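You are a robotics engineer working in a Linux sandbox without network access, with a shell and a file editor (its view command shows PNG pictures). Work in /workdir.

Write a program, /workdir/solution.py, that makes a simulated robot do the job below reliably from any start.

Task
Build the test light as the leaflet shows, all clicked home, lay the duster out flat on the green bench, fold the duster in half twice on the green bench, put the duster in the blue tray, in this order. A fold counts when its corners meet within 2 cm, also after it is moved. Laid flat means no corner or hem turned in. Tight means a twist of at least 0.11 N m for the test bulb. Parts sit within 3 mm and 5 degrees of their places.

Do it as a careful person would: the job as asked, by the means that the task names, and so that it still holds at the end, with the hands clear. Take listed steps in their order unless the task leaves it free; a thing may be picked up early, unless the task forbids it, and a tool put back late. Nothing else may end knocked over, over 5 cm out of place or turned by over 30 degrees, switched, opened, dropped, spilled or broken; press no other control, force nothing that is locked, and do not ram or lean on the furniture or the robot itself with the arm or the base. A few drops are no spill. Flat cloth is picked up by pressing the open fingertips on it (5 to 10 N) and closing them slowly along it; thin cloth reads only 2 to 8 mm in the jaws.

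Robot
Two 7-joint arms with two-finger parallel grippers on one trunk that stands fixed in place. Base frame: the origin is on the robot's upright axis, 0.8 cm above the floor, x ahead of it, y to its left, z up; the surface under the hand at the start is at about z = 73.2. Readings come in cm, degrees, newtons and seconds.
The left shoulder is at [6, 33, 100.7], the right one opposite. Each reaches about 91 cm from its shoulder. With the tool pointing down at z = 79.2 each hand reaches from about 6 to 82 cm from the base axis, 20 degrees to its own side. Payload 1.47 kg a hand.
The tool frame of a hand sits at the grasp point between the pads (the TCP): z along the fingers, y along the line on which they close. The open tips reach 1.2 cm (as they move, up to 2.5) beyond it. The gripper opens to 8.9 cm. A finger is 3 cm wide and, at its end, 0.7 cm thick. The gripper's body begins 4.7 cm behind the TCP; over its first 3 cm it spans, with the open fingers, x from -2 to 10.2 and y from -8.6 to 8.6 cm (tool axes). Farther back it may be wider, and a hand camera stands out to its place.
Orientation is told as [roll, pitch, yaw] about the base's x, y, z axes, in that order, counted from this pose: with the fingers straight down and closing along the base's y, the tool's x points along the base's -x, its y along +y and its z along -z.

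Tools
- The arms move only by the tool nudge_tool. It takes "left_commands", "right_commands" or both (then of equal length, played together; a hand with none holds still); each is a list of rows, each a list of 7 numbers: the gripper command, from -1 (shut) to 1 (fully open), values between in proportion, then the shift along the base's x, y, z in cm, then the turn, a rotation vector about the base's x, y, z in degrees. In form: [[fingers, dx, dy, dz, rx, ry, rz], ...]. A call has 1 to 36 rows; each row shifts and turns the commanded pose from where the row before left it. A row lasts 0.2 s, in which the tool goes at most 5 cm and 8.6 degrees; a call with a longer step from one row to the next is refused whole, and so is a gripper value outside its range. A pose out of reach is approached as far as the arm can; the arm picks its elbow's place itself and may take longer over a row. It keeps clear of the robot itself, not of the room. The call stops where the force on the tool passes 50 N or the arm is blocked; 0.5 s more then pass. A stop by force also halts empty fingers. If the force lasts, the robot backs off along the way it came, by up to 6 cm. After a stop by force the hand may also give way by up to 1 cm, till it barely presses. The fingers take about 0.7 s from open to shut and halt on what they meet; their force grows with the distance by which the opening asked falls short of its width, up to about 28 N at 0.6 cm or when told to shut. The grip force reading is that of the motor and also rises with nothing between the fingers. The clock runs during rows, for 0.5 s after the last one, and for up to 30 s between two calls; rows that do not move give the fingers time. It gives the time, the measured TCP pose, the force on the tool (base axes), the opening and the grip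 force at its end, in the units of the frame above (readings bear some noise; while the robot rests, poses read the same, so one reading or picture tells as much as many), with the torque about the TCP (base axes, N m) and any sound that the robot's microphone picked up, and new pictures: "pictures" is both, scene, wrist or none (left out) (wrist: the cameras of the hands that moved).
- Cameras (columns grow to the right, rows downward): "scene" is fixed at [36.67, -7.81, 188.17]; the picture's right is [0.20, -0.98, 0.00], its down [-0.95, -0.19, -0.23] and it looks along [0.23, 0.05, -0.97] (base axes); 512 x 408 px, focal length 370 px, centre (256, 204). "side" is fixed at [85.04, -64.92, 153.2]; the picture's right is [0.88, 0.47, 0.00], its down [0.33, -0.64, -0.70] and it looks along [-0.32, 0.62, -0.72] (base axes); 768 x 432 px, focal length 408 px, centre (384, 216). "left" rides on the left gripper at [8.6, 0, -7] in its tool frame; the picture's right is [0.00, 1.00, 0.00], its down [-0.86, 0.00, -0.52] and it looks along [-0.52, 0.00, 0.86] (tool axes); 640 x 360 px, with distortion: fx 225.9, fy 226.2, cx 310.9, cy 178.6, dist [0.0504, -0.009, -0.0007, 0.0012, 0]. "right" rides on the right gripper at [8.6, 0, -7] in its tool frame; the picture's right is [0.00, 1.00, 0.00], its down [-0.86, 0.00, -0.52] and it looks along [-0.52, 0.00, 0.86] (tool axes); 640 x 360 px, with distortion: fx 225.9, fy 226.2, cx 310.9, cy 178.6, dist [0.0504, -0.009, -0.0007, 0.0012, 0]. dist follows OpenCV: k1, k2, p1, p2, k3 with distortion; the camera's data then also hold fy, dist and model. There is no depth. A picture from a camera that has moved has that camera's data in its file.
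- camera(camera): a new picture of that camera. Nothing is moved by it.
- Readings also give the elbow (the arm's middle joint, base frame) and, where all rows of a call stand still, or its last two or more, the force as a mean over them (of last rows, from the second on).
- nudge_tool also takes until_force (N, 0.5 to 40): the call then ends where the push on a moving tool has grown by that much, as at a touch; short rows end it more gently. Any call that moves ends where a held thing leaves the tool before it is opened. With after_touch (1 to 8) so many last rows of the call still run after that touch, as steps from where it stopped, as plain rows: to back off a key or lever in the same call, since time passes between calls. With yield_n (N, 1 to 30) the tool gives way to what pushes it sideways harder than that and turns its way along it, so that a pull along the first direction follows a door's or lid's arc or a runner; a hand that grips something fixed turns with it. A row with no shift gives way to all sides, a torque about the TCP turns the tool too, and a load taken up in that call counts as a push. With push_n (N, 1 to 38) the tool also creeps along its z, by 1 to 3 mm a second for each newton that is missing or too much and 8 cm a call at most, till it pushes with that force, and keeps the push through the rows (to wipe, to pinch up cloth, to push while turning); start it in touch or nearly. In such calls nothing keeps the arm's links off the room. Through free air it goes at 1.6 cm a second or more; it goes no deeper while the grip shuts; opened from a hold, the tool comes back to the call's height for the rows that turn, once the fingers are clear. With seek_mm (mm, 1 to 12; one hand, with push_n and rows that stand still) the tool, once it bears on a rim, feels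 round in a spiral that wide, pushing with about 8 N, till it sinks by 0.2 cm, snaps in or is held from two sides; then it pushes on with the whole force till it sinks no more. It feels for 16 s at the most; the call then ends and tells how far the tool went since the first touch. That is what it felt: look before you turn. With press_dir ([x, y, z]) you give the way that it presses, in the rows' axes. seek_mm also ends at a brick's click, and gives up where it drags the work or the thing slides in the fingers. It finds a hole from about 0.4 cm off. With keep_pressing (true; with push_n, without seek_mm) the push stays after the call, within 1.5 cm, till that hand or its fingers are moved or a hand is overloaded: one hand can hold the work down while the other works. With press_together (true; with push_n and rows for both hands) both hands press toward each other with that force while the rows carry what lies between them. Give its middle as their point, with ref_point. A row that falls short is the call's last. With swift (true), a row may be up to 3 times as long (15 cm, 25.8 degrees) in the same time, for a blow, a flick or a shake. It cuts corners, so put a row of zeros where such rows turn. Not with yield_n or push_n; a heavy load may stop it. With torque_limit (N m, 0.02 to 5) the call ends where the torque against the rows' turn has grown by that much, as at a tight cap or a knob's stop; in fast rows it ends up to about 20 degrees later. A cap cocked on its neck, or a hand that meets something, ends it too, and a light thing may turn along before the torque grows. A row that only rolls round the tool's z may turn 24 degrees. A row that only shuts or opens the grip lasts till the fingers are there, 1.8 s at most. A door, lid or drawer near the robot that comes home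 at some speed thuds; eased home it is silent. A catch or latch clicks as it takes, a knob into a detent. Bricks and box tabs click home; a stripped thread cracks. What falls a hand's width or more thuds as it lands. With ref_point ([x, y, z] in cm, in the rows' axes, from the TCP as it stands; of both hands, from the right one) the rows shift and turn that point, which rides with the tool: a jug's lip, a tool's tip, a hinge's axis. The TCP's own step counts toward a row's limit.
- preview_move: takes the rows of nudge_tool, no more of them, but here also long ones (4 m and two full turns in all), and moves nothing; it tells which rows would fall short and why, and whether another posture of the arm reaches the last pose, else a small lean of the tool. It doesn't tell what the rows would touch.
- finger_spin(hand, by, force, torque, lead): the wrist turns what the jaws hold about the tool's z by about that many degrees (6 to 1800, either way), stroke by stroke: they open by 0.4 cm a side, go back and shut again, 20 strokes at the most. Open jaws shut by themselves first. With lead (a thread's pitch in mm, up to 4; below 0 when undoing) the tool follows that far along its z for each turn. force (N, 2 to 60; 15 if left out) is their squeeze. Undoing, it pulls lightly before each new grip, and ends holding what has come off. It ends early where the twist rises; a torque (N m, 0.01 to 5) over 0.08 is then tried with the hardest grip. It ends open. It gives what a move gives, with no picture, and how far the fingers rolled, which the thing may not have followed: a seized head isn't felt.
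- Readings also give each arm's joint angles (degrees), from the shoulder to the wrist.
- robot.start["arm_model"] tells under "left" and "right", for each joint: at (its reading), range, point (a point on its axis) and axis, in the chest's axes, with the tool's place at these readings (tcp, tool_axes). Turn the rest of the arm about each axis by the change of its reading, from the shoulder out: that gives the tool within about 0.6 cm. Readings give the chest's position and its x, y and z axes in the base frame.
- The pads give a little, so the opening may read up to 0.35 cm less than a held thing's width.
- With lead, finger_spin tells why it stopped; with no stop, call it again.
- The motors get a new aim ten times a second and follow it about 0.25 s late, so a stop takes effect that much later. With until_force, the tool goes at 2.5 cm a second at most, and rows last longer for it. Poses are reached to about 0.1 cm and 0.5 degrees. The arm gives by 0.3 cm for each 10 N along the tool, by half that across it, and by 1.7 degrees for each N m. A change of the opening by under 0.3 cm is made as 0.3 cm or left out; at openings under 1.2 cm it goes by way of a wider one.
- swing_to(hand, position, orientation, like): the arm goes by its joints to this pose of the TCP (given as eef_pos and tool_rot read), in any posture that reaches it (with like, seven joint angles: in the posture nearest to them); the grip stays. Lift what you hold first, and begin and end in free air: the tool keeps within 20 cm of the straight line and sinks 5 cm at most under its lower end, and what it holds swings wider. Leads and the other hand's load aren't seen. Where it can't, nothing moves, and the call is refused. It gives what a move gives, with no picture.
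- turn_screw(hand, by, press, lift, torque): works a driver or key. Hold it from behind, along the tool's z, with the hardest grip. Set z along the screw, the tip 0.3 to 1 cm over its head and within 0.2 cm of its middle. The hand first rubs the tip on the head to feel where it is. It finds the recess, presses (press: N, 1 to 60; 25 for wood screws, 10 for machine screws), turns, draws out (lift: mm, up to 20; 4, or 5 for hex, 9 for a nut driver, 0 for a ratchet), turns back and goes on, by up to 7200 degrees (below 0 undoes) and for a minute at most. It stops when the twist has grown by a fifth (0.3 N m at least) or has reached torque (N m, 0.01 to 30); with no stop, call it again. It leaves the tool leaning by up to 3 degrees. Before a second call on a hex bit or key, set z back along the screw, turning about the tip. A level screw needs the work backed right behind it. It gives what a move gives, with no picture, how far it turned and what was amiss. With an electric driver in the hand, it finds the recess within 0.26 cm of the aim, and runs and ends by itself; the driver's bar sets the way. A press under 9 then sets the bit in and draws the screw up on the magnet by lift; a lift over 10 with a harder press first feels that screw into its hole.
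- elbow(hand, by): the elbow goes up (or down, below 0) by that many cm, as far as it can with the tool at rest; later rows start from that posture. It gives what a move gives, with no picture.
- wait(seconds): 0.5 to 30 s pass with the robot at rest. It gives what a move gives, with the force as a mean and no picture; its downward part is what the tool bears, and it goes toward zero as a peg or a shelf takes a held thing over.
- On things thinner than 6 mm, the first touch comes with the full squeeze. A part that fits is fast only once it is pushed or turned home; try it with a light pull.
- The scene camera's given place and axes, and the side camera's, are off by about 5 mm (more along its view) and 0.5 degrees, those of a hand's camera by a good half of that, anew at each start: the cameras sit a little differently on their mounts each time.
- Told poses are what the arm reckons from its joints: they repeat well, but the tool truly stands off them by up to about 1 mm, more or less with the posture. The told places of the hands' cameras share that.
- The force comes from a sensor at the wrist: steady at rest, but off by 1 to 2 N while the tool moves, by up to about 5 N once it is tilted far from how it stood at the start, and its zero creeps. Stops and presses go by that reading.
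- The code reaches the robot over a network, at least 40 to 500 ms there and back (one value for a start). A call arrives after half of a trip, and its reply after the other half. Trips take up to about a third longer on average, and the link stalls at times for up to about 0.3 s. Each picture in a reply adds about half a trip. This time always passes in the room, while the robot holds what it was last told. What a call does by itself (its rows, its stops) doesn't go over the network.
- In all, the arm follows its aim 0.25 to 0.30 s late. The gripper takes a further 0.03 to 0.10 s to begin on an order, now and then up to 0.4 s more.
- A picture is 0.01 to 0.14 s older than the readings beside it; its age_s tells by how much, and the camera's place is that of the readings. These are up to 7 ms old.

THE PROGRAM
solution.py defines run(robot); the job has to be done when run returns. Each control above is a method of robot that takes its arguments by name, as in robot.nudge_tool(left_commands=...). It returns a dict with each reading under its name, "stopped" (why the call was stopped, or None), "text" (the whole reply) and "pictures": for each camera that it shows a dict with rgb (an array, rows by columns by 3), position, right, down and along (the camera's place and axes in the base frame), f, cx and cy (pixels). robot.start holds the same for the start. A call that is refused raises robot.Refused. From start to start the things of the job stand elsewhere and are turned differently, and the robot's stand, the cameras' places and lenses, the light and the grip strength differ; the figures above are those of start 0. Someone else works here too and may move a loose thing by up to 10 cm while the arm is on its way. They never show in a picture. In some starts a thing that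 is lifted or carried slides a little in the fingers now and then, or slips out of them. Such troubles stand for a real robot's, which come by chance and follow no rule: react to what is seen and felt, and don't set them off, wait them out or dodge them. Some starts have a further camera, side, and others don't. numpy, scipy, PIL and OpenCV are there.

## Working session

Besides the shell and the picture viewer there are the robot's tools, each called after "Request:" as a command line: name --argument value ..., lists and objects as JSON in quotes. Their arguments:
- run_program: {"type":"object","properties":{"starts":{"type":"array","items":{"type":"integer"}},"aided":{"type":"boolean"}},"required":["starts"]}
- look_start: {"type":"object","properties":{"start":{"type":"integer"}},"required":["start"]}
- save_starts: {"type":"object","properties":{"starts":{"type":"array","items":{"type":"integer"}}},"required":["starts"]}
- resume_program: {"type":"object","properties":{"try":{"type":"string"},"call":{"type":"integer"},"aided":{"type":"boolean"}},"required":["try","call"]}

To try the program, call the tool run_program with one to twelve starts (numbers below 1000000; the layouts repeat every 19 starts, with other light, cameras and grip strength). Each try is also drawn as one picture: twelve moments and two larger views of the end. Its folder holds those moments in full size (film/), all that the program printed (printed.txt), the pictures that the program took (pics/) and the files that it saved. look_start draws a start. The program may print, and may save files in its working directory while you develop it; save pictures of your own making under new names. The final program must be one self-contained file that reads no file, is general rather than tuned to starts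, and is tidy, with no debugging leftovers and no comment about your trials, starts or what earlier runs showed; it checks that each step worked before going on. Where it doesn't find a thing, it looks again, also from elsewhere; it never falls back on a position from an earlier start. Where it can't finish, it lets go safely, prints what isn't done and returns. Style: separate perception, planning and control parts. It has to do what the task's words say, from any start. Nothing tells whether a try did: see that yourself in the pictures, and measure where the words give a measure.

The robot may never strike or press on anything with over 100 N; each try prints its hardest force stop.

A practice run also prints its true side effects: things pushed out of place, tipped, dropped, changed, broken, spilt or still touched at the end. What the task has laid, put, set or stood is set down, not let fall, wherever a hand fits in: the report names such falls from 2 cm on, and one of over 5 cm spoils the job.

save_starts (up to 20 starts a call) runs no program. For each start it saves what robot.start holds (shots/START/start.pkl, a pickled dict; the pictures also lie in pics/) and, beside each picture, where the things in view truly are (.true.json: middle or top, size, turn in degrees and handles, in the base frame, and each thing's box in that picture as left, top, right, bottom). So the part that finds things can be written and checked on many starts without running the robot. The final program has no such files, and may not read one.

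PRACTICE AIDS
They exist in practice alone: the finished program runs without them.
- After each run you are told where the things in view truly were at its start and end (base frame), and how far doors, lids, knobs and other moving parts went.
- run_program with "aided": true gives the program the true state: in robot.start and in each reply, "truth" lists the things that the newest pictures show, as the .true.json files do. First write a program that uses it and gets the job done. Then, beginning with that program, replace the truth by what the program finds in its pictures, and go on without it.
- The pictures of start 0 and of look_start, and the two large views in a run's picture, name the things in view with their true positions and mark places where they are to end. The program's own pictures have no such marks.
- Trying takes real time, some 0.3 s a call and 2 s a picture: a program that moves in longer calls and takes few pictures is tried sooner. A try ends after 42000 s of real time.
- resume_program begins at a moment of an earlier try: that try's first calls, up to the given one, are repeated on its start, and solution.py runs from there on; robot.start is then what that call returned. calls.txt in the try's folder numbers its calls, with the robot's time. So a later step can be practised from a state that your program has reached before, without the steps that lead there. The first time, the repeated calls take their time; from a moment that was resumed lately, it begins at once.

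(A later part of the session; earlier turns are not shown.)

```bash
cd /workdir; grep -h ^t0 runs/004*/printed.txt; cut -c1-190 runs/004_start0/printed.txt | head -32; python3 -c "import mujoco; print(mujoco.__version__)"
```

```text
t0 1799013015.31766
t0 1799013014.9563582
t0 1799013015.6362371
t0 1799013015.31766
[ 20.7   2.1   1.6 117.4  -0.1  60.5 -67.7] 1.491253706735471e-15
swing real 1.9 clock 2.2 [49.98, -14.99, 94.91] [0.0, -0.1, -90.2] [29.5, 2.2, -7.3, 117.4, 0.2, 60.5, -67.6] [11.79, -30.49, 129.81] None
clock: 2.2
left_eef_pos: [41.6, 20.35, 108.61]
left_tool_rot: [0.1, 0.0, 0.1]
left_wrist_force: [0.1, -0.3, -0.1]
left_ft_torque: [0.04, 0.01, 0.01]
left_gripper_width: 8.88
left_grasp_force: 0.1
left
go real 2.8 clock 3.4 [55.04, -5.0, 88.13] [0.0, -0.1, -89.8] [32.8, 22.9, -3.5, 101.3, 1.5, 55.9, -61.5] [19.79, -24.51, 125.6] None
go real 5.1 clock 6.5 [55.01, -5.05, 87.93] [-0.1, 0.1, 179.7] [45.5, 23.8, -18.2, 101.7, 8.9, 55.7, 24.0] [18.7, -22.5, 125.5] None
go real 7.4 clock 9.5 [55.05, -4.99, 88.06] [0.0, 0.1, 90.1] [56.5, 26.1, -31.0, 101.0, 15.5, 57.2, 109.4] [17.59, -20.38, 125.01] None
go real 10.1 clock 13.1 [55.01, -5.04, 88.11] [0.4, 0.2, -149.6] [40.3, 23.0, -12.0, 101.8, 5.2, 55.6, -4.0] [19.0, -23.41, 125.71] None
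go real 13.6 clock 17.6 [54.99, -4.97, 87.88] [-0.3, -0.1, -0.4] [20.6, 23.3, 10.6, 101.5, -5.4, 55.6, -146.2] [21.0, -26.3, 125.6] None
go real 14.9 clock 19.5 [55.01, -5.04, 88.06] [0.4, -44.9, -0.3] [41.8, 12.2, -10.7, 127.1, -87.1, 19.8, -68.0] [15.01, -26.2, 128.29] None
go real 17.5 clock 22.9 [55.01, -5.06, 87.95] [0.0, 29.9, 0.3] [18.9, 49.7, 10.0, 58.4, 5.5, 99.3, -153.4] [30.0, -23.78, 115.7] None
go real 20.1 clock 26.7 [55.03, -5.05, 87.9] [0.2, 0.0, -90.1] [36.8, 23.0, -8.2, 101.9, 3.8, 55.2, -62.7] [19.39, -23.92, 125.6] None
go real 21.9 clock 28.8 [54.96, -5.04, 87.93] [-0.2, -55.0, -90.0] [53.6, 60.4, -17.0, 51.4, -25.5, 107.3, -49.3] [23.8, -11.41, 110.81] None
go real 24.3 clock 32.0 [55.0, -4.96, 88.1] [0.3, 35.0, -89.9] [16.1, 17.8, 4.7, 115.2, 47.6, 44.1, -103.9] [19.31, -28.71, 127.01] None
go real 26.0 clock 34.0 [34.96, -25.05, 88.04] [0.1, 0.1, -90.1] [11.3, -27.1, 4.1, 157.8, 2.5, 49.2, -76.6] [-2.6, -34.3, 129.2] None
go real 27.8 clock 36.5 [70.03, -24.95, 87.9] [-0.1, -0.1, -90.1] [6.4, 39.4, 1.2, 75.4, -0.9, 65.3, -82.2] [28.49, -30.39, 120.01] None
go real 30.1 clock 39.1 [45.56, 9.4, 88.05] [-0.2, -0.2, -90.2] [38.7, 26.2, 9.9, 96.8, -5.2, 57.7, -39.5] [19.18, -21.31, 124.71] None
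tiny real 30.9 clock 39.9 [45.52, 9.42, 88.06] [-0.2, -0.1, -90.1] [38.6, 26.1, 10.0, 96.9, -5.0, 57.6, -39.7] [19.2, -21.39, 124.69] None
tiny real 31.5 clock 40.7 [45.53, 9.42, 88.06] [-0.2, -0.1, -90.1] [38.6, 26.1, 10.0, 96.9, -5.1, 57.6, -39.7] [19.08, -21.4, 124.69] None
tiny real 32.1 clock 41.5 [45.53, 9.42, 88.06] [-0.2, -0.1, -90.1] [38.6, 26.1, 10.0, 96.9, -5.1, 57.6, -39.7] [19.08, -21.4, 124.69] None
{'stopped': None, 'text': 'right hand would fall short: row 2 (row 2: the arm is stretched; short by 37.3 cm and 0.0 degrees; no clear posture reaches the last pose from here)', 'right hand 
prev real 32.4 clock 41.5 [45.53, 9.42, 88.06] [-0.2, -0.1, -90.1] [38.6, 26.1, 10.0, 96.9, -5.1, 57.6, -39.7] [19.08, -21.4, 124.69] None
{'stopped': None, 'text': 'every row is in reach', 'every row is in reach': ''}
prev real 32.5 clock 41.5 [45.53, 9.42, 88.06] [-0.2, -0.1, -90.1] [38.6, 26.1, 10.0, 96.9, -5.1, 57.6, -39.7] [19.08, -21.4, 124.69] None
park real 35.4 clock 45.7 [35.13, -44.98, 100.04] [0.1, -0.2, -119.9] [6.5, -35.2, -23.3, 140.2, -14.0, 73.1, -68.8] [-6.6, -36.52, 127.39] None
3.10.0
```

```bash
cd /workdir && cat > /tmp/o.py <<'E'
import cv2,sys,json,pickle,numpy as np,glob
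sys.path.insert(0,'dev')
from mont import mont
def proj(c,P):
    d=P-c['position']; z=d@c['along']; x=d@c['right']/z; y=d@c['down']/z
    if 'dist' in c:
        k1,k2,p1,p2,k3=c['dist']; r=x*x+y*y; f=1+k1*r+k2*r*r
        x,y=x*f+2*p1*x*y+p2*(r+2*x*x),y*f+p1*(r+2*y*y)+2*p2*x*y
    return np.stack([c['cx']+c['f']*x,c['cy']+c.get('fy',c['f'])*y],-1)
ims=[]
for s in range(19):
    d=pickle.load(open(f'shots/{s}/start.pkl','rb'))
    T={t['name']:t for f in glob.glob(f'shots/{s}/pics/*.true.json') for t in json.load(open(f))['things']}
    c=d['pictures']['left']; z=T['green bench']['top'][2]; m=T['duster']['centre']
    k=7
    X,Y=np.meshgrid(m[0]+22-np.arange(44*k)/k,m[1]+25-np.arange(54*k)/k,indexing='ij')
    uv=proj(c,np.stack([X,Y,X*0+z+.3],-1)).astype(np.float32)
    im=cv2.remap(c['rgb'][...,::-1].copy(),uv[...,0],uv[...,1],cv2.INTER_CUBIC)
    for i,p in enumerate(T['duster']['own_corners']):
        p=np.array(p); q=c['position']+(p-c['position'])*(z+.3-c['position'][2])/(p[2]-c['position'][2])
        o=(int((m[1]+25-q[1])*k),int((m[0]+22-q[0])*k))
        cv2.circle(im,o,4,(0,0,255),1); cv2.putText(im,'%d:%.1f'%(i,p[2]-z),(o[0]+5,o[1]),0,0.4,(255,0,0),1)
    ims.append(im)
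cv2.imwrite('view/a.png',mont(ims,5,1,list(range(19))))
E
python3 /tmp/o.py
```

```text
(no output)
```

View /workdir/view/a.png

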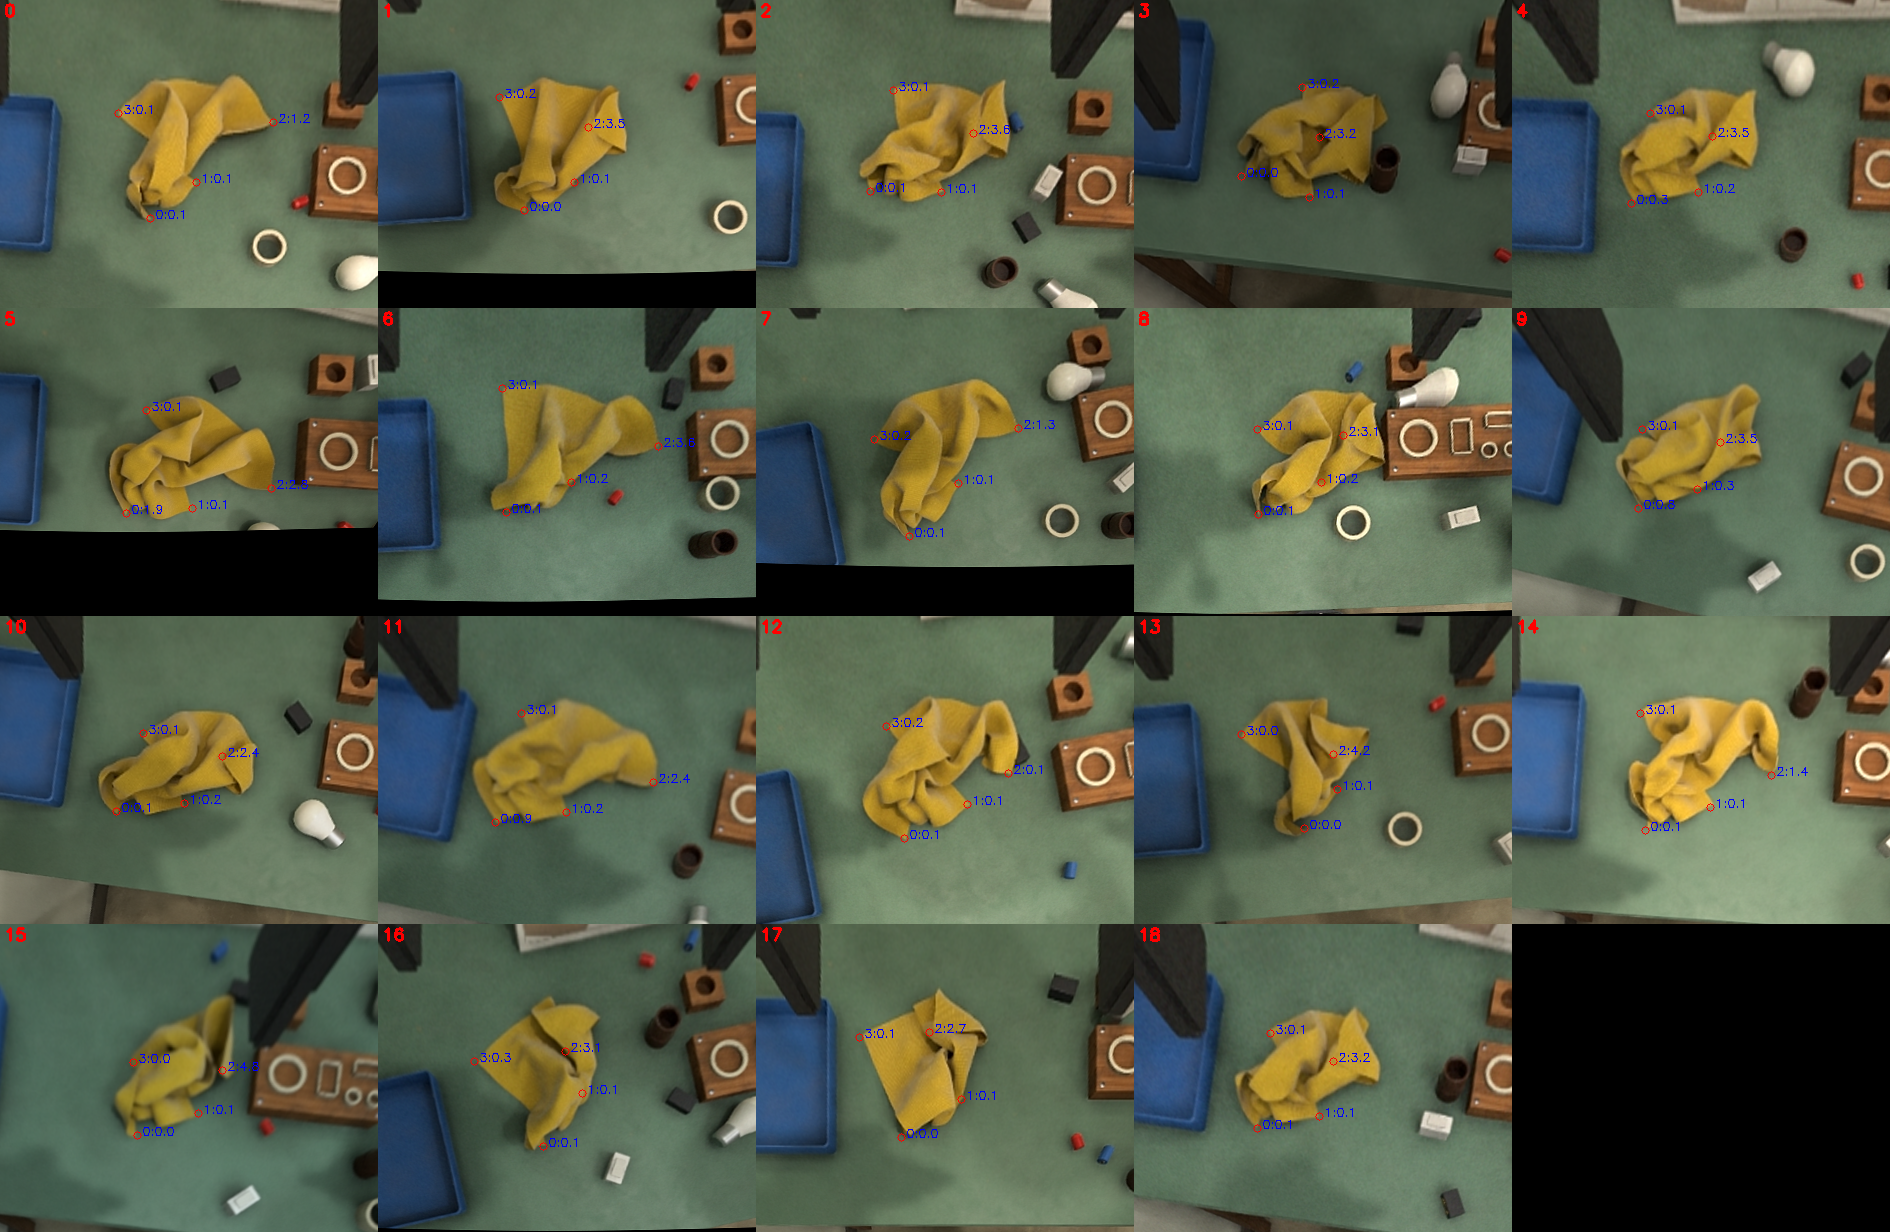

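Request:
save_starts --starts '[19,20,22,36,38,1900,1903,1917]'

```text
shots/19: start.pkl, pics/000_scene.true.json, pics/000_right.true.json, pics/000_left.true.json, pics/000_side.true.json
shots/20: start.pkl, pics/000_scene.true.json, pics/000_right.true.json, pics/000_left.true.json, pics/000_side.true.json
shots/22: start.pkl, pics/000_scene.true.json, pics/000_right.true.json, pics/000_left.true.json, pics/000_side.true.json
shots/36: start.pkl, pics/000_scene.true.json, pics/000_right.true.json, pics/000_left.true.json, pics/000_side.true.json
shots/38: start.pkl, pics/000_scene.true.json, pics/000_right.true.json, pics/000_left.true.json, pics/000_side.true.json
shots/1900: start.pkl, pics/000_scene.true.json, pics/000_right.true.json, pics/000_left.true.json, pics/000_side.true.json
shots/1903: start.pkl, pics/000_scene.true.json, pics/000_right.true.json, pics/000_left.true.json, pics/000_side.true.json
shots/1917: start.pkl, pics/000_scene.true.json, pics/000_right.true.json, pics/000_left.true.json, pics/000_side.true.json
```

```bash
cd /workdir && python3 - <<'E'
import json,glob,pickle
for s in (0,19,38,1900,1,20,3,22,1903,17,36,1917):
    T={t['name']:t for f in glob.glob(f'shots/{s}/pics/*.true.json') for t in json.load(open(f))['things']}
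    d=pickle.load(open(f'shots/{s}/start.pkl','rb'))
    print(s,[T[n]['centre'] for n in ('pilot neon','test bulb')],T['duster']['own_corners'][2],T['green bench']['top'],d['left_eef_pos'],d['pictures']['scene']['position'],d['pictures']['scene']['f'],d['pictures']['left']['f'])
E
python3 dev/mont.py view/a.png 4 0.75 shots/{0,19,38,1900,3,22,1903,1917,11,15,12,14,8,6,4,16}/pics/000_right.png
```

```text
0 [[56.5, 2.7, 73.9], [46.7, -5.9, 75.1]] [67.5, 6.4, 74.4] [69.8, -27.5, 73.2] [41.61, 20.35, 108.62] [ 36.67  -7.81 188.17] 369.8 225.9
19 [[56.5, 2.7, 73.9], [46.7, -5.8, 75.1]] [67.5, 6.4, 74.4] [69.8, -27.5, 73.2] [41.42, 20.66, 108.61] [  1.62   3.78 214.95] 560.5 225.9
38 [[56.5, 2.7, 75.7], [46.7, -5.9, 76.9]] [67.5, 6.4, 76.2] [69.8, -27.5, 75.0] [36.22, 14.8, 108.99] [ 37.33   0.49 190.91] 366.4 225.9
1900 [[56.5, 2.7, 74.3], [46.7, -5.9, 75.6]] [67.5, 6.4, 74.9] [69.8, -27.5, 73.6] [43.49, 15.78, 102.52] [ 32.36  14.52 188.54] 430.6 225.9
1 [[51.8, 34.4, 74.8], [64.1, 24.6, 75.9]] [43.9, 49.3, 77.6] [61.6, 4.1, 74.1] [37.29, 52.13, 106.8] [ 50.25  38.16 192.03] 360.1 225.9
20 [[51.8, 34.4, 75.2], [64.1, 24.6, 76.4]] [43.9, 49.3, 78.1] [61.6, 4.1, 74.5] [39.61, 46.15, 109.06] [ 22.46   8.71 187.75] 374.4 225.9
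3 [[52.4, -5.1, 74.9], [75.1, 2.7, 76.0]] [67.3, 20.0, 77.4] [80.2, -28.3, 74.2] [42.32, 18.76, 107.7] [ 46.22  -4.95 189.65] 360.2 225.9
22 [[52.4, -5.1, 75.3], [75.1, 2.7, 76.5]] [67.3, 20.0, 77.9] [80.2, -28.3, 74.6] [42.28, 18.8, 105.31] [ 77.81   0.95 191.32] 372.1 225.9
1903 [[52.4, -5.1, 74.5], [75.1, 2.7, 75.7]] [67.3, 20.0, 77.1] [80.2, -28.3, 73.8] [42.82, 17.53, 104.81] [ 38.01 -21.28 184.04] 381.8 225.9
17 [[49.3, -0.8, 74.8], [66.4, -5.6, 78.0]] [63.3, 19.4, 76.8] [72.4, -30.2, 74.1] [42.92, 17.18, 103.73] [ 15.9   -1.4  222.14] 540.2 225.9
36 [[49.3, -0.8, 74.8], [66.4, -5.6, 78.0]] [63.3, 19.4, 76.9] [72.4, -30.2, 74.1] [49.7, 24.86, 99.18] [  9.18   1.4  220.12] 560.5 225.9
1917 [[49.3, -0.8, 75.5], [66.4, -5.6, 78.7]] [63.3, 19.4, 77.6] [72.4, -30.2, 74.8] [44.52, 12.62, 99.37] [ 11.85  26.95 219.59] 550.1 225.9
```

View /workdir/view/a.png

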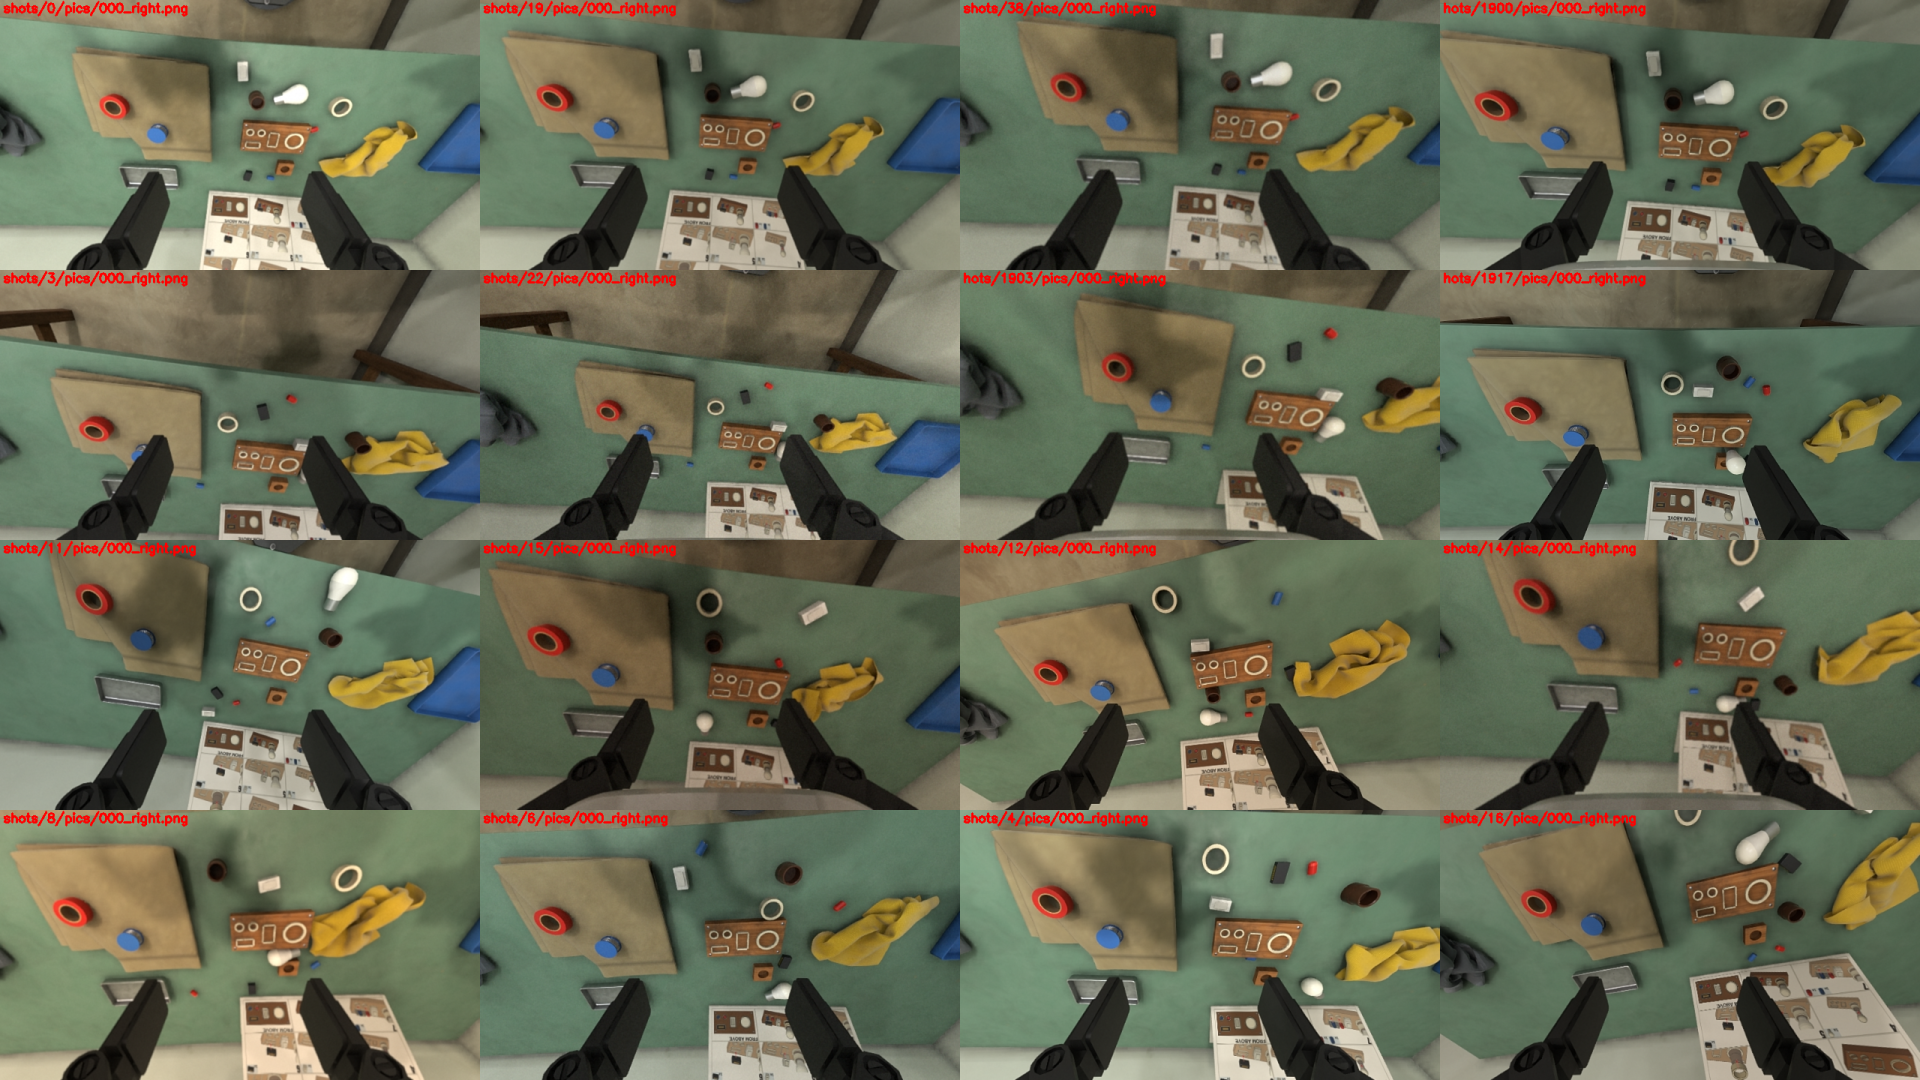

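```bash
cd /workdir
cat > dev/cl0.py <<'E'
np.set_printoptions(precision=1,suppress=True,linewidth=170)
T0=time.time()
LOG=open('log.txt','w')
def log(*a): print('%4.0f'%(time.time()-T0),*a,file=LOG,flush=True)
def unit(v): return np.asarray(v,float)/np.linalg.norm(v)
def proj(c,P):
    d=P-c['position']; z=np.maximum(d@c['along'],1e-3); x=d@c['right']/z; y=d@c['down']/z
    if 'dist' in c:
        k1,k2,p1,p2,k3=c['dist']; r=np.minimum(x*x+y*y,4); f=1+k1*r+k2*r*r
        x,y=x*f+2*p1*x*y+p2*(r+2*x*x),y*f+p1*(r+2*y*y)+2*p2*x*y
    return np.stack([c['cx']+c['f']*x,c['cy']+c.get('fy',c['f'])*y],-1)
SG={'left':1,'right':-1}
def ori(az,tilt=(0,0)):
    """az: direction of the camera side (tool x); tilt: horizontal vector (deg) toward which the fingers point."""
    return rv([tilt[1],-tilt[0],0])@rv([0,0,az+180])@R0
def unori(R):
    z=R[:,2]; a=np.degrees(np.arccos(np.clip(-z[2],-1,1))); t=z[:2]/max(1e-9,np.hypot(*z[:2]))*a
    x=rv([-t[1],t[0],0])@R[:,0]
    return np.degrees(np.arctan2(x[1],x[0])),t
def wrap(a): return (a+180)%360-180
def ang(v): return np.degrees(np.arctan2(v[1],v[0]))
def dirv(a): return np.array([np.cos(np.radians(a)),np.sin(np.radians(a))])
def out_az(h,p): return ang(np.array(p[:2])-[6,33*SG[h]])
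def tipz(w): return np.interp(w,[0,.3,2.2,4.39,6.68,8.88],[2.45,2.5,2.54,2.37,1.96,1.22])
def gcmd(w): return float(np.clip(w/4.44-1,-1,1))
class C:
    def __init__(s,robot):
        s.r=robot; s.s=robot.start
        if 'left_eef_pos' not in s.s: s.s=robot.wait(seconds=0.5)
        s.g={h:(-1 if s.s[h+'_gripper_width']<1 else gcmd(s.s[h+'_gripper_width'])) for h in SG}; s.n=0
        s.id=int(os.getcwd().split('start')[-1].split('_')[0])
        import json,glob
        s.T={t['name']:t for f in glob.glob(f'/workdir/shots/{s.id}/pics/*.true.json') for t in json.load(open(f))['things'] if not(t['name']=='blue tray' and 'top' not in t)}
        b=s.T['green bench']; s.z=b['top'][2]; s.u=dirv(b['yaw']+90); s.v=dirv(b['yaw']+180); s.o=np.array(b['top'][:2])
        s.upd(s.s)
    def upd(s,r):
        for t in r.get('truth') or []:
            if t['name']=='duster': s.T['duster']=t
    def corners(s): return np.array(s.T['duster']['own_corners'])
    def pose(s,h): return np.array(s.s[h+'_eef_pos']),rpy2R(s.s[h+'_tool_rot'])
    def path(s,wps,step=4.5,**kw):
        """wps: list of dict hand->(p,R[,w])"""
        hs=list(wps[0]); rows={h:[] for h in hs}; cur={h:s.pose(h) for h in hs}
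        for wp in wps:
            seg={}; n=1
            for h in hs:
                p0,Ra=cur[h]; t=wp[h]; p=p0 if t[0] is None else np.array(t[0],float); R=Ra if t[1] is None else t[1]
                if len(t)>2 and t[2] is not None: s.g[h]=gcmd(t[2])
                a0,t0=unori(Ra); a1,t1=unori(R); o0=out_az(h,p0); o1=out_az(h,p)
                a0=o0+wrap(a0-o0); a1=o1+wrap(a1-o1); seg[h]=(p0,p,a0,a1,t0,t1)
                n=max(n,np.linalg.norm(p-p0)/step,(abs(a1-a0)+np.linalg.norm(t1-t0))/(20 if kw.get('swift') else 8.4))
            n=int(np.ceil(n))
            for h in hs:
                p0,p,a0,a1,t0,t1=seg[h]; Rp=cur[h][1]
                for i in range(1,n+1):
                    R=ori(a0+(a1-a0)*i/n,t0+(t1-t0)*i/n)
                    rows[h].append([float(x) for x in (s.g[h],*((p-p0)/n),*Rot.from_matrix(R@Rp.T).as_rotvec(degrees=True))]); Rp=R
                cur[h]=(p,Rp)
        N=len(rows[hs[0]])
        for i in range(0,N,36):
            k=dict(kw)
            if i+36<N: k.pop('pictures',None)
            s.s=s.r.nudge_tool(**{h+'_commands':rows[h][i:i+36] for h in hs},**k); s.upd(s.s)
            if s.s['stopped']:
                if 'until_force' not in kw: log('STOP',s.s['stopped'])
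                break
        return s.s
    def go(s,h,p=None,R=None,w=None,**kw): return s.path([{h:(p,R,w)}],**kw)
    def home(s):
        d=pickle.load(open('/workdir/shots/0/start.pkl','rb'))
        for h,p in (('right',[42,-30,104]),('left',[45,22,104])):
            R=ori(-40*SG[h]*-1); q,e=Kin(d,h).ik(np.array(p,float),R,[10,0,0,110,0,70,-30])
            s.s=s.r.swing_to(hand=h,position=p,orientation=list(R2rpy(R)),like=list(q))
    def survey(s,c,tag=''):
        a=out_az('left',c); R=ori(a,dirv(a)*17); cam=np.r_[c,s.z+40]
        s.go('left',cam-R@[8.56,0,-7],R,8.88,pictures='wrist',swift=True,step=10)
        pic=s.s['pictures']['left']; k=8
        X,Y=np.meshgrid(c[0]+22-np.arange(44*k)/k,c[1]+22-np.arange(44*k)/k,indexing='ij')
        uv=proj(pic,np.stack([X,Y,X*0+s.z+.2],-1)).astype(np.float32)
        im=cv2.remap(pic['rgb'][...,::-1].copy(),uv[...,0],uv[...,1],cv2.INTER_CUBIC)
        hsv=cv2.cvtColor(im,cv2.COLOR_BGR2HSV); m=(hsv[...,0]>17)&(hsv[...,0]<33)&(hsv[...,1]>110)
        s.pts=np.stack([X[m],Y[m]],-1); s.mask=m; s.XY=np.stack([X,Y],-1)
        for i,p in enumerate(s.corners()):
            o=(int((c[1]+22-p[1])*k),int((c[0]+22-p[0])*k))
            cv2.circle(im,o,3,(0,0,255),1); cv2.putText(im,'%d:%.1f'%(i,p[2]-s.z),(o[0]+5,o[1]),0,0.35,(255,0,0),1)
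        cv2.putText(im,'%s %s open %.2f A %d'%(s.id,tag,s.T['duster']['lies_open'],m.sum()/k/k),(3,345),0,0.45,(255,255,255),1)
        cv2.imwrite('top%02d.png'%s.n,im); s.n+=1
        log('survey',tag,s.s['clock'],s.T['duster']['lies_open'],s.T['duster']['top_z'],s.T['duster']['own_corners'])
    def az_for(s,h,p,closing):
        a=ang(closing)+90; o=out_az(h,p)
        return a if abs(wrap(a-o))<90 else a+180
    def pinch(s,h,p,R,w=3.5,hover=9):
        s.path([{h:([*p,s.z+hover+3],R,w)},{h:([*p,s.z+hover-2],R)}],swift=True,step=9)
        s.go(h,[*p,s.z+tipz(w)+0.5],R,step=3)
        rows=[[gcmd(x),0,0,0,0,0,0] for x in [w,w]+list(np.linspace(w,0,6))]; s.g[h]=-1
        s.s=s.r.nudge_tool(**{h+'_commands':rows},push_n=6)
        log('pinch',s.s['clock'],s.s[h+'_gripper_width'],s.pose(h)[0]-[*p,s.z],s.s[h+'_wrist_force'],s.s['stopped'])
        return s.s[h+'_gripper_width']
E
cat dev/base0.py dev/kin0.py dev/cl0.py > solution.py; cat >> solution.py <<'E'
def run(robot):
    c=C(robot); c.home(); h='left'
    ctr=c.o-c.u*16+c.v*46.5
    c.survey(ctr,'start')
    H=12.7
    tg=[ctr+H*(a*c.u+b*c.v) for a,b in ((-1,1),(-1,-1),(1,-1),(1,1))]
    for i in (3,1,0,2,3,1):
        P=c.corners()[i]
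        near=c.pts[np.linalg.norm(c.pts-P[:2],axis=1)<3]
        inw=unit(near.mean(0)-P[:2]) if len(near) else unit(ctr-P[:2])
        g=P[:2]+inw*0.8; a=c.az_for(h,g,inw)
        w=c.pinch(h,g,ori(a))
        din=unit(ctr-tg[i]); t=tg[i]+din*1.2; a2=a+np.clip(wrap(ang(din)-ang(inw)),-70,70)
        lift=(4,8)[c.id%2]
        c.path([{h:([*(g-inw*1),c.z+2.5+lift],None)},{h:([*(t+din*2),c.z+2.5+lift*.7],ori(a2))},{h:([*t,c.z+3.0],None)},{h:(None,None,3)},{h:(None,None,3)},{h:([*(t-din*1),c.z+6],None)}],step=2.5)
        c.survey(ctr,'c%d w%.1f'%(i,w))
E
cat > dev/tops.py <<'E'
import sys,glob,cv2,numpy as np
sys.path.insert(0,'/workdir/dev')
from mont import mont
run=sys.argv[1]; sc=float(sys.argv[2]); ids=sys.argv[3:]
ds=sorted(glob.glob(f'/workdir/runs/{run}_start*'),key=lambda d:int(d.split('start')[-1].split('_')[0]))
if ids: ds=[d for d in ds if d.split('start')[-1] in ids]
rows=[[cv2.imread(f) for f in sorted(glob.glob(d+'/top*.png'))] for d in ds]
n=min(max(map(len,rows)),int(1950/sc/352)); ims=[]
for r in rows: ims+=r+[np.zeros((352,352,3),np.uint8)]*(-len(r)%n)
cv2.imwrite('/workdir/view/a.png',mont(ims,n,sc))
E
```

```text
(no output)
```

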